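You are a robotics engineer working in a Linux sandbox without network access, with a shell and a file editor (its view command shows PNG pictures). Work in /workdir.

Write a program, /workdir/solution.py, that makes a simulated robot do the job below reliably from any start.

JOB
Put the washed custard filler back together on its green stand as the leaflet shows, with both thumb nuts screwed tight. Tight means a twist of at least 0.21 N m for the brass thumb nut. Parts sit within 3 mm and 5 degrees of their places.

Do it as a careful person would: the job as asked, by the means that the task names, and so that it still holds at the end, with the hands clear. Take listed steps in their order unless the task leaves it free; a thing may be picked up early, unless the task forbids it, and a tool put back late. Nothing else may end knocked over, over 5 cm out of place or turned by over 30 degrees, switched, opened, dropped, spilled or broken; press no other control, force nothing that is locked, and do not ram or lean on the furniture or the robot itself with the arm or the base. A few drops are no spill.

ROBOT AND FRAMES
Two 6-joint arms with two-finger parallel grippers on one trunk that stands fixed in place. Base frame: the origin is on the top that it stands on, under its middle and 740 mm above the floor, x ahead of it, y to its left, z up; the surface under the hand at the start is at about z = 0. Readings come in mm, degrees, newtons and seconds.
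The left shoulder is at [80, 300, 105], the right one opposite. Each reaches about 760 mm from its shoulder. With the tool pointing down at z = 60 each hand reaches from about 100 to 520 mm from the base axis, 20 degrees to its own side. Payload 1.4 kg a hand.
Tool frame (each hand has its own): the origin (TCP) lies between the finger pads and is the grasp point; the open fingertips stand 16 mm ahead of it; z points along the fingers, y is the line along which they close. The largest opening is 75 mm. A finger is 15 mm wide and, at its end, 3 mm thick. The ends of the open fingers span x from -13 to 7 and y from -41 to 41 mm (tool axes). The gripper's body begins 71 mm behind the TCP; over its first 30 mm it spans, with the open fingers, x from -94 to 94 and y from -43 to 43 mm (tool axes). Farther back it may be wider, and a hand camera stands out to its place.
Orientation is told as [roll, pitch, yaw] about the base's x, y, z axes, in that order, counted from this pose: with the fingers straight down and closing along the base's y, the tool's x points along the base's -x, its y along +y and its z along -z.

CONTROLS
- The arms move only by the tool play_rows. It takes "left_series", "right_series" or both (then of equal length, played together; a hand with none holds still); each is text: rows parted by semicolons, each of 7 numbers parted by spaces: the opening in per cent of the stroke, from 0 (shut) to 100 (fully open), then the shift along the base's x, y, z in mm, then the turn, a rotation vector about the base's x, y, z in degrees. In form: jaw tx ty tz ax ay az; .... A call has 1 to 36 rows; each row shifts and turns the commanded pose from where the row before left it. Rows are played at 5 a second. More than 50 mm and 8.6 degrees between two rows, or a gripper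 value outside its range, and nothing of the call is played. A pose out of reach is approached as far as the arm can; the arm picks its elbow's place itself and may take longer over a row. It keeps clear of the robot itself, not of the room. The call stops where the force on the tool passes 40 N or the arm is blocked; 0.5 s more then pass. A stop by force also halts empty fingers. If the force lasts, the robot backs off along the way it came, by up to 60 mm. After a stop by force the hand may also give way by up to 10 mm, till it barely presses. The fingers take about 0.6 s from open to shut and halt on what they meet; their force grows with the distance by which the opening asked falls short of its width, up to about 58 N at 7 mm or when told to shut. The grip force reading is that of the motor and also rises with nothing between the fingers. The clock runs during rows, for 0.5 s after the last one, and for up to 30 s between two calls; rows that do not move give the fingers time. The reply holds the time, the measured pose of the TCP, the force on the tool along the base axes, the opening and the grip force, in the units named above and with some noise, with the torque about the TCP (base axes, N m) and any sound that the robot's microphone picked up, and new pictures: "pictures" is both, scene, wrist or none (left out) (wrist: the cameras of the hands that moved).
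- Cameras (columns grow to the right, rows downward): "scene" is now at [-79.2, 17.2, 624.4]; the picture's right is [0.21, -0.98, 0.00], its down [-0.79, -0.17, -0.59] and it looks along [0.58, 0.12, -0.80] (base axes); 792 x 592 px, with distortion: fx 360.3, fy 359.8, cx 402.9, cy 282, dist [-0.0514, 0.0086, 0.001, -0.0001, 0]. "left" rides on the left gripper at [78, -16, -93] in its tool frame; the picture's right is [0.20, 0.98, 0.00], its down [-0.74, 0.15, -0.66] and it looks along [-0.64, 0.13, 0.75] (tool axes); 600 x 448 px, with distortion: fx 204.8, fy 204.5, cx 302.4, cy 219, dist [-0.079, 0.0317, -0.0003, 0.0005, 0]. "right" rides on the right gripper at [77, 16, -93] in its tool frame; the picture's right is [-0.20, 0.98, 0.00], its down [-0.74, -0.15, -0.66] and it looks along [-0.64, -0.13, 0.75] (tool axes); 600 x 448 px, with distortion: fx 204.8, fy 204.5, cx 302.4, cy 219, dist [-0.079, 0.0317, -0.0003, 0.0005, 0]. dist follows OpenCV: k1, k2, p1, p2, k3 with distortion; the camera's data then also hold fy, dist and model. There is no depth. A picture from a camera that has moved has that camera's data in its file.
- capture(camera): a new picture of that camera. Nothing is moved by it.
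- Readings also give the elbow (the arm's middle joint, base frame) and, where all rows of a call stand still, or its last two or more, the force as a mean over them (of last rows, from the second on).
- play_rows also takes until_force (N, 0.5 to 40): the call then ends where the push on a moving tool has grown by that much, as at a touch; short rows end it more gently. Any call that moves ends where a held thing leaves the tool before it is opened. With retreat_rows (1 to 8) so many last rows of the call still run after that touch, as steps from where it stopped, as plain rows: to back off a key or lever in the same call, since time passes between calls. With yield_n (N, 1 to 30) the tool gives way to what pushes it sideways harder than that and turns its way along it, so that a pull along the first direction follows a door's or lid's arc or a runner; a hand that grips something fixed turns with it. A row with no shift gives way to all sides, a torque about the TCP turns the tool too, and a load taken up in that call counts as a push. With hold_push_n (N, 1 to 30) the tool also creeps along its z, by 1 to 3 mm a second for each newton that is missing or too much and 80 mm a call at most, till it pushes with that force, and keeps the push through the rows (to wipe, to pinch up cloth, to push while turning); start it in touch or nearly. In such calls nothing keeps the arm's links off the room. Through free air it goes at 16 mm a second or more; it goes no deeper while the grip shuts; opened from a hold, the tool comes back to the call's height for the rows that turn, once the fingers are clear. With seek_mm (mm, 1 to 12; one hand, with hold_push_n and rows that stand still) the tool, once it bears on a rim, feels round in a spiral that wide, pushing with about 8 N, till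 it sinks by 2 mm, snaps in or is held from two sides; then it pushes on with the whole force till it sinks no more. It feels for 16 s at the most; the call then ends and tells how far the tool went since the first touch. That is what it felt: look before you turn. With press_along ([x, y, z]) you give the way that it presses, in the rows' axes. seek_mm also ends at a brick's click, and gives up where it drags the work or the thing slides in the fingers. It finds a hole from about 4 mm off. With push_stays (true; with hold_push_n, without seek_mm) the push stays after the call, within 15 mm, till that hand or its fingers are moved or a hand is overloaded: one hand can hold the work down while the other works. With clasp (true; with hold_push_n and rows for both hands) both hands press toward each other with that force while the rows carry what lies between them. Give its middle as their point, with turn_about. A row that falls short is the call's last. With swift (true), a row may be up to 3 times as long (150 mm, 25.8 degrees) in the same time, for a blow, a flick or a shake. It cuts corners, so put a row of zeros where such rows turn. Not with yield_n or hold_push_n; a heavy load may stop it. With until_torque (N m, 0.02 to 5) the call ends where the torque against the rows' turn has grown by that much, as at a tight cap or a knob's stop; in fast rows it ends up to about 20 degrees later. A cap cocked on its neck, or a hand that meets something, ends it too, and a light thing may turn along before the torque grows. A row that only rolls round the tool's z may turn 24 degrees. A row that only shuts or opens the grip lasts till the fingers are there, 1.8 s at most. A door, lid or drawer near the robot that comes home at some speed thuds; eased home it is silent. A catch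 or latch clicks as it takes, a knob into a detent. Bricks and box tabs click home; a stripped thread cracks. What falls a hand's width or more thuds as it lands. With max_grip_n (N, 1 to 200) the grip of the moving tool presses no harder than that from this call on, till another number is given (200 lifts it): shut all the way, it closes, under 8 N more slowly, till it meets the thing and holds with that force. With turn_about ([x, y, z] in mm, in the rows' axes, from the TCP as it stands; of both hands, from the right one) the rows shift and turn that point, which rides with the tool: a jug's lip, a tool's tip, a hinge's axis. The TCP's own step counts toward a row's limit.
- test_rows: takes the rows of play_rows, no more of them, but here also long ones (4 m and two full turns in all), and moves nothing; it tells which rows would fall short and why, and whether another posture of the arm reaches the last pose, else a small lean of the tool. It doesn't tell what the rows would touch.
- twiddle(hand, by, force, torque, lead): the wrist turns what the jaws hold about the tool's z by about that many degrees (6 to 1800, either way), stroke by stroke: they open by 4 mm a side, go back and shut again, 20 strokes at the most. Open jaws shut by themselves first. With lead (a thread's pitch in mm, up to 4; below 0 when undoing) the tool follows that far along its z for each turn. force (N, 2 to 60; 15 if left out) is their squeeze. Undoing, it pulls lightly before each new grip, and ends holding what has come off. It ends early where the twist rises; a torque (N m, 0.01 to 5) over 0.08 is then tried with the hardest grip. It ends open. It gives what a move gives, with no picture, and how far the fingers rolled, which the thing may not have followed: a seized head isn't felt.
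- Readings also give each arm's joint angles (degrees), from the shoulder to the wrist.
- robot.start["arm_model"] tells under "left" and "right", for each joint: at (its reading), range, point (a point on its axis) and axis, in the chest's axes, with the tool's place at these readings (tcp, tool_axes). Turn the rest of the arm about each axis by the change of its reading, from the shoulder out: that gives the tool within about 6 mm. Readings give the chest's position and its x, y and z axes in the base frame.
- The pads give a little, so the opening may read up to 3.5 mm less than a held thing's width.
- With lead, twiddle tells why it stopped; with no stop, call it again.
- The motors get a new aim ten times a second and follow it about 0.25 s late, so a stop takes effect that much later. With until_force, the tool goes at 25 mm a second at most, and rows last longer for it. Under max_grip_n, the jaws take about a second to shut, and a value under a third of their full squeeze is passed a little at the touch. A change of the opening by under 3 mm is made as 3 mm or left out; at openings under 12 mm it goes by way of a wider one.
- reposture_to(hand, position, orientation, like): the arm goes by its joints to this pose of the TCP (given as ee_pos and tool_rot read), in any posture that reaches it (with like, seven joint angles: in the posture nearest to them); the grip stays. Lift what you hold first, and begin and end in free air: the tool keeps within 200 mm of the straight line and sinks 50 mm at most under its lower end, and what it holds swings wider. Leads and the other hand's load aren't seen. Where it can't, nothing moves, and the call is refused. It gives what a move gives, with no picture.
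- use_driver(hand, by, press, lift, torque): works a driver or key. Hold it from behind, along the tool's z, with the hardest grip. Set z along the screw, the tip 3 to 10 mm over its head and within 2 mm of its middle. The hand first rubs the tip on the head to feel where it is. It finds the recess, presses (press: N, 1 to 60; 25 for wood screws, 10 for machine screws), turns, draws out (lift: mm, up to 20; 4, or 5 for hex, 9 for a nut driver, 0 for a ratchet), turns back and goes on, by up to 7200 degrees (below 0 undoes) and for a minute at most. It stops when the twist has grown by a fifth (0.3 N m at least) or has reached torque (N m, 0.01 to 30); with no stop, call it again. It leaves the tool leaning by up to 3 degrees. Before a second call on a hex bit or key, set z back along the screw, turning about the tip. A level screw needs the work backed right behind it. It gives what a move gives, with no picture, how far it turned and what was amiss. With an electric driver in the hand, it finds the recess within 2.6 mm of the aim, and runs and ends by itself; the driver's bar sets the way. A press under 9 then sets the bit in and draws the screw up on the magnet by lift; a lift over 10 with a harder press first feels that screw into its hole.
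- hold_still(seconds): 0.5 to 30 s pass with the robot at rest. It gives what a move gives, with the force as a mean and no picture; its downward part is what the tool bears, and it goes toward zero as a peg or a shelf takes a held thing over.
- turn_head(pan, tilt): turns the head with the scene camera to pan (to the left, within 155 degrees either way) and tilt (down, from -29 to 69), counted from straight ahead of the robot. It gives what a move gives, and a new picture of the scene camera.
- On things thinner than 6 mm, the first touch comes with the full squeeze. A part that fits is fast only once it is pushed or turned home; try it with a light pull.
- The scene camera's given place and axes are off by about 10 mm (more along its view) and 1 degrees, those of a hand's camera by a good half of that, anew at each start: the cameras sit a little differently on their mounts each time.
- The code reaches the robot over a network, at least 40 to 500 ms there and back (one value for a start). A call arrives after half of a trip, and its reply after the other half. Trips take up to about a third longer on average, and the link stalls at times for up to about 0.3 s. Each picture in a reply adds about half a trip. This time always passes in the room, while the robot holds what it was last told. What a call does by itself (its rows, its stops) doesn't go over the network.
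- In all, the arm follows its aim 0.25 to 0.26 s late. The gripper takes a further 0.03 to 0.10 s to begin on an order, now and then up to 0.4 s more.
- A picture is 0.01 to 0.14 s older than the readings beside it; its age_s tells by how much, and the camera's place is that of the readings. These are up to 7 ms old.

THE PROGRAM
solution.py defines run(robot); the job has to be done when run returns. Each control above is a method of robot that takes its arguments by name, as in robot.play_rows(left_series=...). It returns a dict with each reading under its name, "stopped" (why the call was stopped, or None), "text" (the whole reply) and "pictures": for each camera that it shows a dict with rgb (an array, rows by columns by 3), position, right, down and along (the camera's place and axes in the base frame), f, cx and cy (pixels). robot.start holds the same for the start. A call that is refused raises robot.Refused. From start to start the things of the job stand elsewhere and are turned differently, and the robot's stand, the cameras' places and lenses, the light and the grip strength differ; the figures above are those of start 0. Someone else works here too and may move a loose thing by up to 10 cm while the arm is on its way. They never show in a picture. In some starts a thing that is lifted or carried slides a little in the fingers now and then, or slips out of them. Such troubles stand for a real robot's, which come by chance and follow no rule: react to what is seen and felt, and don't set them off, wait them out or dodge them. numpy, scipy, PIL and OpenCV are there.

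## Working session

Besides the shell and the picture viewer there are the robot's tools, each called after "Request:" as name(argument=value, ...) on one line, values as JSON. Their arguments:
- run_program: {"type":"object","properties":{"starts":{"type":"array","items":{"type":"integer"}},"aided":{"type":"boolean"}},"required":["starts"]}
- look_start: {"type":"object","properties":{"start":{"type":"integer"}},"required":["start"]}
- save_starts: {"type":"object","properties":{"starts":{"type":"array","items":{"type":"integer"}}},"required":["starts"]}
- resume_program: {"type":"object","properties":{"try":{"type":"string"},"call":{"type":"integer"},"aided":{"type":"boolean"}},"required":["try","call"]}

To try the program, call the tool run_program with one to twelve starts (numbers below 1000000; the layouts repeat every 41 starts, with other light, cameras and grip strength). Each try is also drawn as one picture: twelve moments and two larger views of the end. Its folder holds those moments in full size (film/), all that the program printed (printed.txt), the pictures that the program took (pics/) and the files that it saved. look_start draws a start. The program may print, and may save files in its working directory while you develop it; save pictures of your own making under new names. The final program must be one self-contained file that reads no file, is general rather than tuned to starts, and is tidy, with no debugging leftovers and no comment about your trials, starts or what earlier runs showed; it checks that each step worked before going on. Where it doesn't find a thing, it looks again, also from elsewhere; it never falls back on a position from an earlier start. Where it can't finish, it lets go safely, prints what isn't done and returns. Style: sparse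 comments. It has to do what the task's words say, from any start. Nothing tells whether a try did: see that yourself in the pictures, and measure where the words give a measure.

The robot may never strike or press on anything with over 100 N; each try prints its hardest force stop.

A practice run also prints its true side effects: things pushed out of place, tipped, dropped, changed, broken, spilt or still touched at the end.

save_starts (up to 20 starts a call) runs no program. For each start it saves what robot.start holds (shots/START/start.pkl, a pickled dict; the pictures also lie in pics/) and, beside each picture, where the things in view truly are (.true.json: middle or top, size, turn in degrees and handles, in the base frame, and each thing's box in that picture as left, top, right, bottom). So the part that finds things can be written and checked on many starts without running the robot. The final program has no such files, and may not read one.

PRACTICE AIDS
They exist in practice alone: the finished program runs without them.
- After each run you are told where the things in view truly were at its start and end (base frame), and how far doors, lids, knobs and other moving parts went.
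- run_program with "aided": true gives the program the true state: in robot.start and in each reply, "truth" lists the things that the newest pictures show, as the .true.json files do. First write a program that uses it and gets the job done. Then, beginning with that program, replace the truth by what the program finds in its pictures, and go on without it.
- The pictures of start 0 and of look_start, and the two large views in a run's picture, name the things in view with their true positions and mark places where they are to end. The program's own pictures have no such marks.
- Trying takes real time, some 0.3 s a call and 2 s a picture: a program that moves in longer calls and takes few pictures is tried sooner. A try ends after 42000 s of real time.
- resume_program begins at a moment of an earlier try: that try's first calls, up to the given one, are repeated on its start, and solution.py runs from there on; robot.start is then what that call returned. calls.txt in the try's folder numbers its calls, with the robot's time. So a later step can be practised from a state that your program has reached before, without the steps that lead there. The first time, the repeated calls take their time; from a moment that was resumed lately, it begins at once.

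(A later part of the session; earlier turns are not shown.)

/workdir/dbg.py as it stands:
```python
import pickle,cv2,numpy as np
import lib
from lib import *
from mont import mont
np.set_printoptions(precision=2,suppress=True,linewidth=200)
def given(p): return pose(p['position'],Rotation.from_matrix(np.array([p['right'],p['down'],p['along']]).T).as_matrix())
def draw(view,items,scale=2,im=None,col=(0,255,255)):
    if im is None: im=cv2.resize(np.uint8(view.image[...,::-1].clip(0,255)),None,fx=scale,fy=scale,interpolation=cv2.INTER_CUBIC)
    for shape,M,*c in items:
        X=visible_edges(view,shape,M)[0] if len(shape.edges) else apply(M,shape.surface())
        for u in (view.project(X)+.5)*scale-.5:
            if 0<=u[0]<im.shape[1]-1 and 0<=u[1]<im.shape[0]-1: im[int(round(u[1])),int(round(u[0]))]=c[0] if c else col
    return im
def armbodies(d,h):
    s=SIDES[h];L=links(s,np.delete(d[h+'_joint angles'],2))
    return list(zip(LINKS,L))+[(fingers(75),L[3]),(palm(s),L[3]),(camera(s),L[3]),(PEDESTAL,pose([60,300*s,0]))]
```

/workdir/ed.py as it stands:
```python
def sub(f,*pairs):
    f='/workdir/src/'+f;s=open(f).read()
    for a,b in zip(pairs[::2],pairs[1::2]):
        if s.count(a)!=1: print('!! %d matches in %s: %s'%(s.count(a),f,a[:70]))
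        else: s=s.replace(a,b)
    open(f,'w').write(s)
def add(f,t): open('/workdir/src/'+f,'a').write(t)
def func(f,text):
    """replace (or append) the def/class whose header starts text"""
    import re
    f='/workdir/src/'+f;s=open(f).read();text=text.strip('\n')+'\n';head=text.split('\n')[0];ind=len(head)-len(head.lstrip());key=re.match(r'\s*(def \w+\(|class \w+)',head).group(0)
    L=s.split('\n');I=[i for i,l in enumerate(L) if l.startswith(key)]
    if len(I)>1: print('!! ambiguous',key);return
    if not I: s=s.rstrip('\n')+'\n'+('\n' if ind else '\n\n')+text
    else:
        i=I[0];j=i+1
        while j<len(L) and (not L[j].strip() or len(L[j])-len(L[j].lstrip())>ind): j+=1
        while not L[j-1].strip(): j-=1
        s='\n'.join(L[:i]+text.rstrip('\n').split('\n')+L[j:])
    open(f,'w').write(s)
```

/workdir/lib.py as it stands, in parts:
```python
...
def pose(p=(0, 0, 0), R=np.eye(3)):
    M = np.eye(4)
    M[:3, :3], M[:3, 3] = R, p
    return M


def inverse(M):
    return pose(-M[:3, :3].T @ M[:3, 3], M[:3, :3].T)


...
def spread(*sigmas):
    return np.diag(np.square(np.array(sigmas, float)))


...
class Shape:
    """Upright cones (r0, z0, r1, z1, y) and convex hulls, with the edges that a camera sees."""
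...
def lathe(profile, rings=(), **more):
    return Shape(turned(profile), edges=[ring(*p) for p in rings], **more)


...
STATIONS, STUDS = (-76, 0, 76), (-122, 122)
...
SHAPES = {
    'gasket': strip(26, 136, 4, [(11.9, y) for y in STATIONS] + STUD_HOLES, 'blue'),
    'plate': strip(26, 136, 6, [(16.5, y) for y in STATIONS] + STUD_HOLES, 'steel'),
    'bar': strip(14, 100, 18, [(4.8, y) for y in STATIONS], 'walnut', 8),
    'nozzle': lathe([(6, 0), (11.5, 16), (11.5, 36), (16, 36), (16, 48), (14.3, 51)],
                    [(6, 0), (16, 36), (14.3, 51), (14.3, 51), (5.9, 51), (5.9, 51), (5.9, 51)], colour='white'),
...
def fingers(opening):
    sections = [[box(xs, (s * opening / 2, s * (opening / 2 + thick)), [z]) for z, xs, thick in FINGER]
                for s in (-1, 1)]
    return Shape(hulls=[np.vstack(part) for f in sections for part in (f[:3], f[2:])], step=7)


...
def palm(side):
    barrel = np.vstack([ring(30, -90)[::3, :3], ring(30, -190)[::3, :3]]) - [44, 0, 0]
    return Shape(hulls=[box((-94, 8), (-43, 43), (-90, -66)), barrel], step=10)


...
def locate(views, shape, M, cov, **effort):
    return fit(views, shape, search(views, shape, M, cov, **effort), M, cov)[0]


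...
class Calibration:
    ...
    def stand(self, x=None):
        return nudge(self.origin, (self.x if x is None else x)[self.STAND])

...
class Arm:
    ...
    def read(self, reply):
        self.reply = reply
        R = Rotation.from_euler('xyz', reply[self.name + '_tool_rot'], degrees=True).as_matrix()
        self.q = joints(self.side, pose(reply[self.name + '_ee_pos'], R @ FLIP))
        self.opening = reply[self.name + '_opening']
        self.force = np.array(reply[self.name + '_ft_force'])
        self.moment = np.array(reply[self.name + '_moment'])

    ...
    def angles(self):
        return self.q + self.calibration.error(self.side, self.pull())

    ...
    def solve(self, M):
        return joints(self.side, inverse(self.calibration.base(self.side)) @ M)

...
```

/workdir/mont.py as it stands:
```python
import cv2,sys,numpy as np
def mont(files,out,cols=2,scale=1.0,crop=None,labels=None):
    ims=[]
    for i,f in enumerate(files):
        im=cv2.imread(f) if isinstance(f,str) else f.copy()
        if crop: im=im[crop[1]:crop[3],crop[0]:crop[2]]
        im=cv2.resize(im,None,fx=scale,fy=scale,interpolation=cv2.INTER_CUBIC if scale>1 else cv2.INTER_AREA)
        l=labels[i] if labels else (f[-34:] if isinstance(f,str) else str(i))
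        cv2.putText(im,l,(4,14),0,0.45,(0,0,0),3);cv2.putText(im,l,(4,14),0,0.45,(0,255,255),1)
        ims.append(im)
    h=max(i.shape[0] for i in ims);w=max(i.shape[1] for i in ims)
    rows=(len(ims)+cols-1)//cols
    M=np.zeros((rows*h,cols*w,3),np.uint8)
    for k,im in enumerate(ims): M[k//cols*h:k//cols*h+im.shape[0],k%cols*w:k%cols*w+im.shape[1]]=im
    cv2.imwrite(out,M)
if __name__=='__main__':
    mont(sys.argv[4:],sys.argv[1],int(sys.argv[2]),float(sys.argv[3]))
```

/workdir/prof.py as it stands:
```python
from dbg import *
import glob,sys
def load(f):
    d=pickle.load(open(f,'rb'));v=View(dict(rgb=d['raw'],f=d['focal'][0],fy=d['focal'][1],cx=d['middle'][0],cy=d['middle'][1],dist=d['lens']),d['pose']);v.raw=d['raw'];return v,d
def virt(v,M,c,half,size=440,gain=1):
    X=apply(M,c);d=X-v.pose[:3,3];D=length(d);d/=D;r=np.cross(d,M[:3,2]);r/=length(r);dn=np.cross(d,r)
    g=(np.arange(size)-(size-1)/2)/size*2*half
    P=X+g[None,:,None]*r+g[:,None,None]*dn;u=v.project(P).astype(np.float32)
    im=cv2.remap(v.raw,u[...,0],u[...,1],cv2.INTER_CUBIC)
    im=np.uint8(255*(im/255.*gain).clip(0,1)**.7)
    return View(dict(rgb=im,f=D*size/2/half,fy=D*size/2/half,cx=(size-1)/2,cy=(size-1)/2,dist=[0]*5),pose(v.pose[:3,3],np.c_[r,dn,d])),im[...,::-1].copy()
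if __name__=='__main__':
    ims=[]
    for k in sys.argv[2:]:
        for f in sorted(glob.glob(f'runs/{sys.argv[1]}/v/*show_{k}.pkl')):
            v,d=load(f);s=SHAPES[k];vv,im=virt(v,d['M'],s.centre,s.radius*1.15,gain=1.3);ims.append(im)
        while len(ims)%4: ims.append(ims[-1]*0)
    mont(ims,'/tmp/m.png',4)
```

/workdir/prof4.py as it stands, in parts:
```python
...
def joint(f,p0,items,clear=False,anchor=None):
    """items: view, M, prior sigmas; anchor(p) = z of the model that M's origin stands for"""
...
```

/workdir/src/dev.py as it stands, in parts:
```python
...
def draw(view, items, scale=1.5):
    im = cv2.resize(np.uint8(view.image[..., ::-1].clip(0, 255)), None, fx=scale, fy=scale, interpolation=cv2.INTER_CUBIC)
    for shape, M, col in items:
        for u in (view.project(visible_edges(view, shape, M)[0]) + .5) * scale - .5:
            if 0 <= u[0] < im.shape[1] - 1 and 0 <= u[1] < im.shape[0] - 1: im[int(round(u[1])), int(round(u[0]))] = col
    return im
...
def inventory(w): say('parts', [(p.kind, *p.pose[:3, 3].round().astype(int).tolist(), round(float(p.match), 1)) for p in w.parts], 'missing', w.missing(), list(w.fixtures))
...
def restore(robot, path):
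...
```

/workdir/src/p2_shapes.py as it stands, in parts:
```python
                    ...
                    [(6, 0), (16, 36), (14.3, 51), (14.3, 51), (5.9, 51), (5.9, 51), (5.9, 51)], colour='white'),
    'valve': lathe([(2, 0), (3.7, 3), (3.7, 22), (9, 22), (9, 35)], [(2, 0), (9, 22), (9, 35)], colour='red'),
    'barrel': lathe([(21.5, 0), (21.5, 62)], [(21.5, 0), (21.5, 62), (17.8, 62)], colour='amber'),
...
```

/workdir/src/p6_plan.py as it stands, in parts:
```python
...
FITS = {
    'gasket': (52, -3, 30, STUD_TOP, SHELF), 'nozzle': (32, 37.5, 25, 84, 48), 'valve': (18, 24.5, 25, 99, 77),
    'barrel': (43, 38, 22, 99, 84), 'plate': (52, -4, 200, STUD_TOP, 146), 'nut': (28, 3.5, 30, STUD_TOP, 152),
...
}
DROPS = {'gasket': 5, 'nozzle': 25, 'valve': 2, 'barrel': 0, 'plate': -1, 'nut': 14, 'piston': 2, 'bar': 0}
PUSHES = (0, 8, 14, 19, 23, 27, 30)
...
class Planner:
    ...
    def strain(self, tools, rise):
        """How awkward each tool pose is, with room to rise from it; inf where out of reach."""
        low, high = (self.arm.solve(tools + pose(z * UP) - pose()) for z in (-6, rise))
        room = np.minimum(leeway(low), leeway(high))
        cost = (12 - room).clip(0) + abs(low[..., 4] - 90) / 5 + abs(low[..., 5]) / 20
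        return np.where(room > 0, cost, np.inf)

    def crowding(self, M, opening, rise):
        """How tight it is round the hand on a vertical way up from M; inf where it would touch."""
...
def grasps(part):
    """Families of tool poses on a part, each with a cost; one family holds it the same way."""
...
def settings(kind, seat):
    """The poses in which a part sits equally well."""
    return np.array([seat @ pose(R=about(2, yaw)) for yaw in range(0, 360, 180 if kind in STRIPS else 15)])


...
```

```bash
cd /workdir && cat prof4.py | head -50; cat > t2.py <<'E'
from prof import *
ims=[]
fs=sorted(glob.glob('runs/012_start0/v/*show_valve.pkl'))[:3]+sorted(glob.glob('runs/034_start0/v/*held_valve.pkl'))[:2]+sorted(glob.glob('runs/034_start0/v/*seat_valve.pkl'))[:2]+sorted(glob.glob('runs/034_start0/v/*[0-9]_valve.pkl'))[1:2]
for f in fs:
    v,d=load(f);s=SHAPES['valve'];vv,im=virt(v,d['M'],s.centre,s.radius*1.15,size=340,gain=1.3)
    ims.append(draw(vv,[(s,d['M'])],1,im))
mont(ims,'/tmp/m.png',4)
E
python t2.py
```

```text
from prof import *
from scipy.optimize import least_squares
def curves(prof,rings,eye):
    C=[]
    for r,z in rings:
        a=np.linspace(0,2*np.pi,48,endpoint=False);C.append(np.c_[r*np.cos(a),r*np.sin(a),z+0*a,-np.sin(a),np.cos(a),0*a])
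    ok=[np.ones(len(C)*48,bool)]
    for r0,z0,r1,z1,y in turned(prof):
        c=(r0+(r1-r0)*(eye[2]-z0)/(z1-z0))/np.hypot(*eye[:2])
        for a in np.arctan2(eye[1],eye[0])+np.arccos(np.clip(c,-1,1))*np.array([-1,1]):
            d=np.array([np.cos(a),np.sin(a),0]);A,B=d*r0+[0,0,z0],d*r1+[0,0,z1];t=np.linspace(.1,.9,12)
            C.append(np.c_[A+np.outer(t,B-A),np.tile((B-A)/length(B-A),(12,1))]);ok.append(np.full(12,abs(c)<.95 and z1-z0>2.9))
    return np.vstack(C),np.concatenate(ok)
def joint(f,p0,items,clear=False,anchor=None):
    """items: view, M, prior sigmas; anchor(p) = z of the model that M's origin stands for"""
    keys=list(p0);x=np.array(list(p0.values()),float);D=np.zeros((len(items),6))
    def at(p,k,d): return nudge(items[k][1],d)@pose([0,0,-anchor(p) if anchor else 0])
    for reach in (3,3,2,2,2):
        p=dict(zip(keys,x));pr,ri=f(p);s=lathe(pr,ri);T=[]
        for k,(v,_,_) in enumerate(items):
            M=at(p,k,D[k]);eye=apply(inverse(M),v.pose[:3,3]);C,ok=curves(pr,ri,eye)
            if not clear: ok&=~s.hides(C[:,:3],eye)
            X=apply(M,C[:,:3]);ok&=v.shows(X);u,n=v.normals(X,C[:,3:]@M[:3,:3].T);m,w=v.nearest_edges(u,n,reach);T.append((u+n*m[:,None],n,np.sqrt(w*ok)))
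        def res(z):
            p=dict(zip(keys,z));pr,ri=f(p);R=[(z[:len(x)]-list(p0.values()))*.1]
            for k,((v,_,sg),(u,n,w)) in enumerate(zip(items,T)):
                d=z[len(x)+6*k:][:6];M=at(p,k,d);C,_=curves(pr,ri,apply(inverse(M),v.pose[:3,3]));e=((v.project(apply(M,C[:,:3]))-u)*n).sum(1)*w
                c=reach/5;R+=[np.sign(e)*c*np.sqrt(np.log1p((e/c)**2)),.4*d/np.array(sg)]
            return np.concatenate(R)
        z=least_squares(res,np.r_[x,D.ravel()],max_nfev=8).x;x=z[:len(x)];D=z[len(x):].reshape(-1,6)
    p=dict(zip(keys,x));print({k:round(float(v),2) for k,v in p.items()});pr,ri=f(p);s=lathe(pr,ri,clear=clear);ims=[]
    for k,(v,_,_) in enumerate(items):
        M=at(p,k,D[k]);print('  ',D[k]);vv,im=virt(v,M,s.centre,s.radius*1.05,400)
        for u in vv.project(visible_edges(v,s,M)[0]): cv2.circle(im,tuple(np.int32(u.round())),1,(0,0,255),-1)
        ims.append(im)
    mont(ims,'/tmp/m.png',4)
if __name__=='__main__':
    f=lambda p:([(p['rt'],0),(p['rb'],p['zt']),(p['rb'],p['zh']),(p['rh'],p['zh']),(p['rh'],p['zc']),(p['top'],p['H'])],[(p['rt'],0),(p['rh'],p['zh']),(p['top'],p['H']),(p['bore'],p['H']),(p['rh'],p['zc'])])
    p0=dict(rt=6,rb=11.5,zt=16,zh=35.8,rh=16,zc=48,top=14.6,H=51.3,bore=5.8);N=lathe(*f(p0));items=[];S0=pose([313.1,49.3,0],about(2,-.45));up=pose([0,0,p0['zh']])
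    for g in sorted(glob.glob('/workdir/runs/01[46]_start0/v/*held*'))[:4]:
        v,d=load(g);hand=[(fingers(31),d['tool']),(palm(1),d['tool'])];v.bodies=hand+[(SHAPES['gasket'],S0@pose([0,0,80])),(N,d['M'])]
        S=fit([v],STAND,S0,S0,spread(2,2,2,.5,.5,.5))[0];v.bodies=[(Shape(hulls=[box((-26,26),(-130,130),(78,82.5))]),S)];items.append((v,S@pose([0,76,84]),(.5,.5,.1,.1,.1,.01)))
        if len(items)<4:
            v,d=load(g);v.bodies=hand;items.append((v,locate([v],N,d['M'],spread(2,2,2,1,1,.1))@up,(5,5,5,3,3,3)))
    for g in sorted(glob.glob('/workdir/runs/012_start0/v/*show_nozzle*'))[:2]:
        v,d=load(g);items.append((v,locate([v],N,d['M'],spread(3,3,3,2,2,2),count=1500,rounds=6)@up,(5,5,5,3,3,3)))
    joint(f,p0,items,anchor=lambda p:p['zh'])
```

View /tmp/m.png

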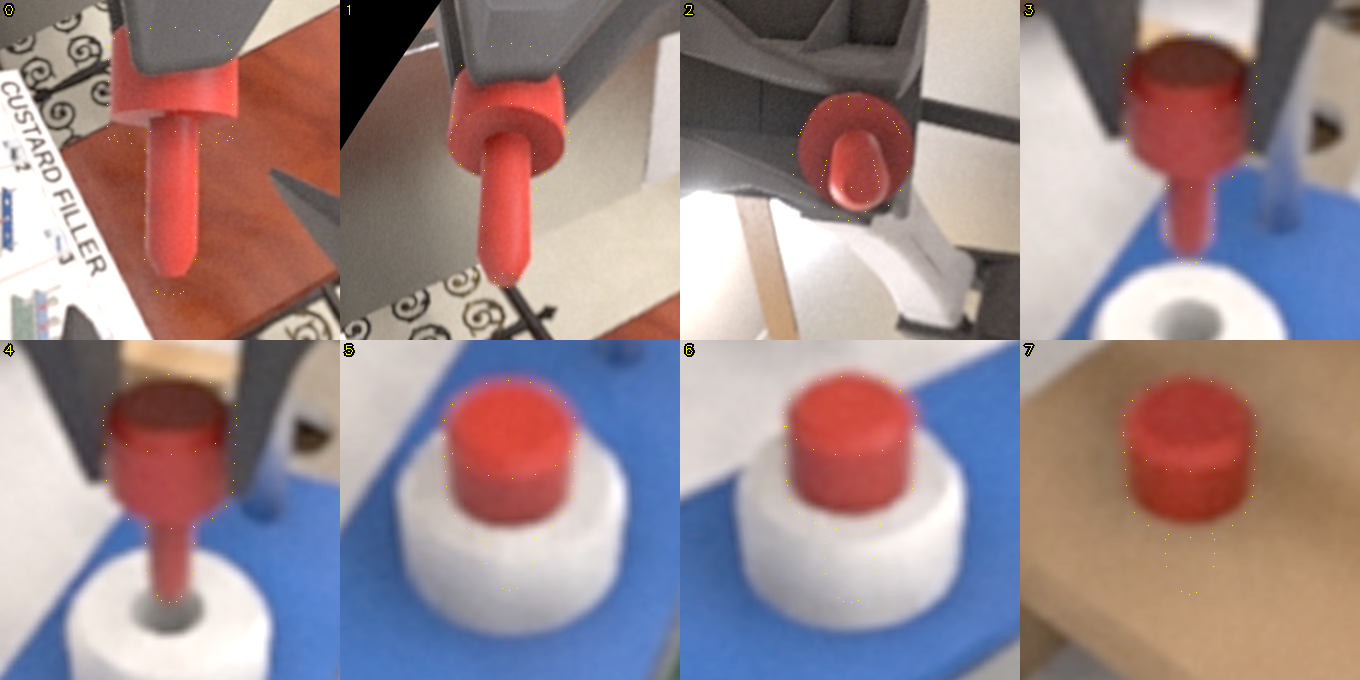

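```bash
cd /workdir && cat > t2.py <<'E'
from prof4 import *
f=lambda p:([(p['rt'],0),(p['rb'],p['zt']),(p['rb'],p['zh']),(p['rh'],p['zh']),(p['rh'],p['zc']),(p['top'],p['H'])],[(p['rt'],0),(p['rh'],p['zh']),(p['top'],p['H']),(p['rh'],p['zc'])])
p0=dict(rt=2,rb=3.7,zt=3,zh=22,rh=9,zc=33.3,top=7.5,H=35);N=lathe(*f(p0));items=[];up=pose([0,0,22])
for g,y in zip(sorted(glob.glob('runs/034_start0/v/*seat_valve*')),STATIONS):
    v,d=load(g);v.bodies=[(Shape([(14,0,14,50,0)]),d['S']@pose([0,y,48]))];items.append((v,d['S']@pose([0,y,99]),(1,1,.1,.1,.1,.01)))
for g in sorted(glob.glob('runs/034_start0/v/*held_valve*'))[0:7:3]:
    v,d=load(g);v.bodies=[(fingers(17),d['tool']),(palm(1),d['tool'])];items.append((v,locate([v],N,d['M'],spread(2,2,2,1,1,.1))@up,(5,5,5,2,2,3)))
for g in sorted(glob.glob('runs/012_start0/v/*show_valve*'))[:2]:
    v,d=load(g);v.bodies=[(Shape([(14,28,14,50,0)]),d['M'])];items.append((v,locate([v],N,d['M'],spread(3,3,3,2,2,2),count=1500,rounds=6)@up,(5,5,5,3,3,3)))
joint(f,p0,items,anchor=lambda p:p['zh'])
E
python t2.py
```

```text
{'rt': 1.96, 'rb': 3.54, 'zt': 3.28, 'zh': 20.95, 'rh': 8.7, 'zc': 31.6, 'top': 6.84, 'H': 33.94}
   [ 0.42  0.23  0.05 -0.03 -0.01  0.  ]
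   [-0.64  0.46 -0.07  0.    0.01 -0.  ]
   [ 0.01  0.54 -0.   -0.01 -0.01  0.  ]
   [-0.74  1.9   1.54  1.32  0.23 -0.04]
   [-2.64  2.02  3.07  1.69  2.03  0.01]
   [-2.03  1.23  1.17 -1.06  2.19 -0.85]
   [-2.46 -0.93 -0.41  0.21  0.03  0.09]
   [-1.8  -2.25 -0.99  0.26 -0.5   0.92]
```

View /tmp/m.png

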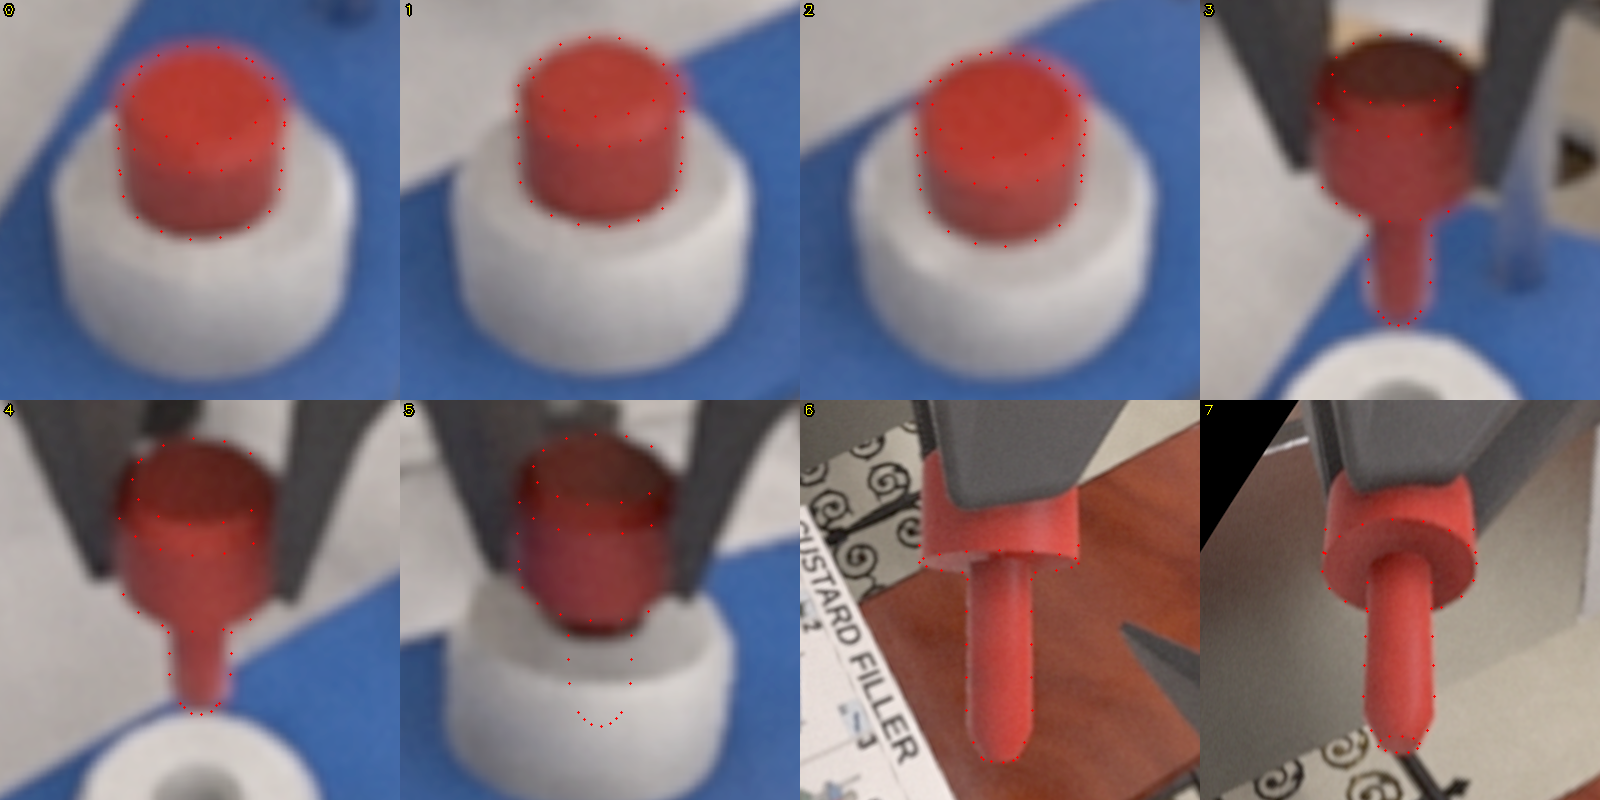

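```bash
cd /workdir && python - <<'E'
from ed import *
sub('p2_shapes.py',"""lathe([(2, 0), (3.7, 3), (3.7, 22), (9, 22), (9, 35)], [(2, 0), (9, 22), (9, 35)], colour='red'),""",
"""lathe([(2, 0), (3.6, 3.3), (3.6, 21.7), (8.8, 21.7), (8.8, 32.6), (7, 34.8)],
                   [(2, 0), (8.8, 21.7), (8.8, 32.6), (7, 34.8)], colour='red'),""")
sub('p6_plan.py',"(18, 24.5, 25, 99, 77)","(18, 24.5, 25, 99, 77.3)","'valve': 2,","'valve': 11,")
E
cat > off.py <<'E'
"""offline: job = at('033_start0','barrel')"""
import os,sys,subprocess
os.chdir('/workdir')
import glob
src=''.join(open(p).read() for p in sorted(glob.glob('/workdir/src/p*.py')))+open('/workdir/src/dev.py').read()
exec(compile(src,'offsrc','exec'))
from mont import mont
class Dummy:
    Refused=Exception; start=None
def at(run,tag):
    os.makedirs('/tmp/off',exist_ok=True); os.chdir('/tmp/off')
    return restore(Dummy(),'/workdir/runs/%s/ck_%s.pkl'%(run,tag))
E
cat > t1.py <<'E'
from off import *
job=at('033_start0','barrel');w=job.world;inventory(w)
part=[p for p in w.parts if p.kind=='plate'][0]
places=job.calibration.stand()@settings('plate',pose([0,0,146]))
for arm in job.arms:
    print(arm.name,arm.angles())
    pl=Planner(w,arm);pc=Planner(w,arm,[part])
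    for cost,tools in grasps(part):
        ends=places@inverse(part.pose)@tools[0]
        a,b=pl.strain(tools,45),pc.strain(ends,42)
        print(cost,a,b,arm.solve(tools[0]).round(),'|',arm.solve(ends[b.argmin()]).round(),np.isfinite(a[0]) and pl.crowding(tools[0],75,45),np.isfinite(b.min()) and pc.crowding(ends[b.argmin()],64,42))
E
python t1.py
```

```text
[209 0s p66] parts [('gasket', 313, 49, 80, 1.5), ('plate', 340, -263, 19, 1.5), ('rack', 275, 350, -1, 1.6), ('bar', 461, -273, 5, 1.8), ('valve', 313, 49, 77, 2.6), ('valve', 312, -27, 77, 2.5), ('valve', 314, 125, 77, 2.6), ('piston', 453, 250, -3, 1.6), ('piston', 484, -63, 0, 1.3), ('piston', 458, 86, -1, 1.5), ('barrel', 314, 125, 84, 1.4), ('barrel', 312, -27, 84, 1.5), ('nut', 180, -75, 0, 1.3), ('nut', 150, 30, -2, 1.4), ('nozzle', 314, 125, 48, 1.4), ('nozzle', 312, -27, 48, 1.5), ('nozzle', 313, 49, 48, 1.5), ('barrel', 313, 49, 84, 1.4)] missing [] ['leaflet', 'rails']
left [ 34.7    9.9   82.65  78.1   87.39 -10.3 ]
10.0 [inf] [inf inf] [ 64.  nan  nan  nan  84. -26.] | [ 46.  21.  71.  81.  82. -44.] False False
10.0 [inf] [inf inf] [ 63.  nan  nan  nan  93. 152.] | [ 43.  21.  71.  95.  97. 133.] False False
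17.0 [inf] [inf inf] [ 63.  nan  nan  nan  81. -26.] | [ 44.  16.  78.  74.  77. -45.] False False
17.0 [inf] [inf inf] [ 64.  nan  nan  nan  96. 154.] | [ 46.  27.  63. 103. 101. 136.] False False
24.0 [inf] [12.48   inf] [ 62.  nan  nan  nan  77. -26.] | [ 41.  11.  85.  68.  71. -47.] False 2.5270174947039763
24.0 [inf] [  inf 12.48] [ 65.  nan  nan  nan  99. 156.] | [ 41.  11.  85.  68.  71. -47.] False 2.5270174947038813
31.0 [inf] [7.32  inf] [ 61.  nan  nan  nan  74. -25.] | [ 38.   7.  92.  62.  65. -48.] False 2.5808185258043728
31.0 [inf] [ inf 7.32] [ 65.  nan  nan  nan 101. 157.] | [ 38.   7.  92.  62.  65. -48.] False 2.5808185258043825
38.0 [inf] [8.61  inf] [ 60.  nan  nan  nan  71. -24.] | [ 35.   3.  98.  55.  59. -48.] False inf
38.0 [inf] [ inf 8.61] [ 66.  nan  nan  nan 103. 159.] | [ 35.   3.  98.  55.  59. -48.] False inf
45.0 [17.33] [9.92  inf] [ 59.  62.  42.  36.  67. -22.] | [ 32.  -0. 104.  49.  52. -48.] inf inf
45.0 [inf] [ inf 9.92] [ 67.  nan  nan  nan 105. 162.] | [ 32.  -0. 104.  49.  52. -48.] False inf
53.0 [6.27] [11.4  inf] [ 58.  54.  62.  16.  64. -20.] | [ 29.  -4. 111.  40.  45. -48.] inf inf
53.0 [inf] [ inf 11.4] [ 68.  nan  nan  nan 107. 164.] | [ 29.  -4. 111.  40.  45. -48.] False inf
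right [  1.18 -56.35 111.96  64.09  89.35   0.32]
10.0 [6.67] [inf inf] [  5.   3. 120.  59. 100.  95.] | [ 54.  42.  35. 111.  95. 145.] 2.244117496516655 False
10.0 [6.03] [inf inf] [ 10.   3. 120.  56.  80. -79.] | [ 56.  42.  35.  94.  84. -33.] 2.2441174965164215 False
17.0 [8.47] [inf inf] [  9.   4. 118.  61. 106. 100.] | [ 56.  nan  nan  nan  99. 147.] 2.2441174965164215 False
17.0 [7.66] [inf inf] [  5.   2. 120.  56.  73. -84.] | [ 54.  31.  53.  82.  79. -34.] 2.244117496516538 False
24.0 [15.29] [  inf 16.43] [ 14.   6. 117.  64. 113. 105.] | [ 52.  24.  65.  71.  75. -34.] 2.2441174965166164 inf
24.0 [9.3] [16.43   inf] [  1.   3. 121.  57.  66. -89.] | [ 52.  24.  65.  71.  75. -34.] 2.2441174965167336 inf
31.0 [22.45] [ inf 6.07] [ 18.   9. 115.  68. 119. 111.] | [ 50.  17.  76.  61.  70. -35.] 2.2441174965166164 inf
31.0 [10.94] [6.07  inf] [ -4.   4. 121.  58.  59. -94.] | [ 50.  17.  76.  61.  70. -35.] 2.244117496516538 inf
38.0 [inf] [ inf 6.63] [ 22.  13. 113.  72. 124. 117.] | [ 48.  12.  85.  52.  65. -34.] False inf
38.0 [12.55] [6.63  inf] [  -8.    6.  120.   61.   52. -100.] | [ 48.  12.  85.  52.  65. -34.] 2.24411749651669 inf
45.0 [inf] [ inf 7.59] [ 25.  17. 110.  77. 129. 124.] | [ 46.   7.  94.  42.  60. -33.] False inf
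45.0 [20.57] [7.59  inf] [ -12.    9.  120.   64.   46. -106.] | [ 46.   7.  94.  42.  60. -33.] inf inf
53.0 [inf] [ inf 8.64] [ 29.  23. 107.  83. 133. 132.] | [ 44.   2. 104.  30.  55. -31.] False inf
53.0 [inf] [8.64  inf] [ -16.   14.  118.   69.   40. -115.] | [ 44.   2. 104.  30.  55. -31.] False inf
```

```bash
cd /workdir && ls && wc -l src/*.py && cat build.py
```

```text
__pycache__
ba.py
base.py
body.py
build.py
cal.py
cal2.py
crop.py
crop2.py
dbg.py
det.py
ed.py
fitkin.py
g1.py
g2.py
g3.py
g4.py
g5.py
g6.py
geo.py
grip.pkl
kin.py
last.sh
lib.py
mont.py
off.py
pics
prof.py
prof2.py
prof3.py
prof4.py
runs
sfm.py
shots
solution.py
src
start0
t1.py
t2.py
tab.py
views0.pkl
views0b.pkl
views0c.pkl
vis.py
   96 src/dev.py
  123 src/p1_geo.py
  193 src/p2_shapes.py
  229 src/p3_vision.py
  260 src/p4_rig.py
  223 src/p5_world.py
  175 src/p6_plan.py
  220 src/p7_job.py
   13 src/x1.py
   45 src/x2.py
 1577 total
import glob,sys
parts=sorted(glob.glob('/workdir/src/p*.py'))
src=''.join(open(p).read() for p in parts)
open('/workdir/lib.py','w').write(src)
extra=''.join(open('/workdir/src/'+f).read() for f in sys.argv[1:] if f!='-')
if sys.argv[1:]: open('/workdir/solution.py','w').write(src+extra)
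```

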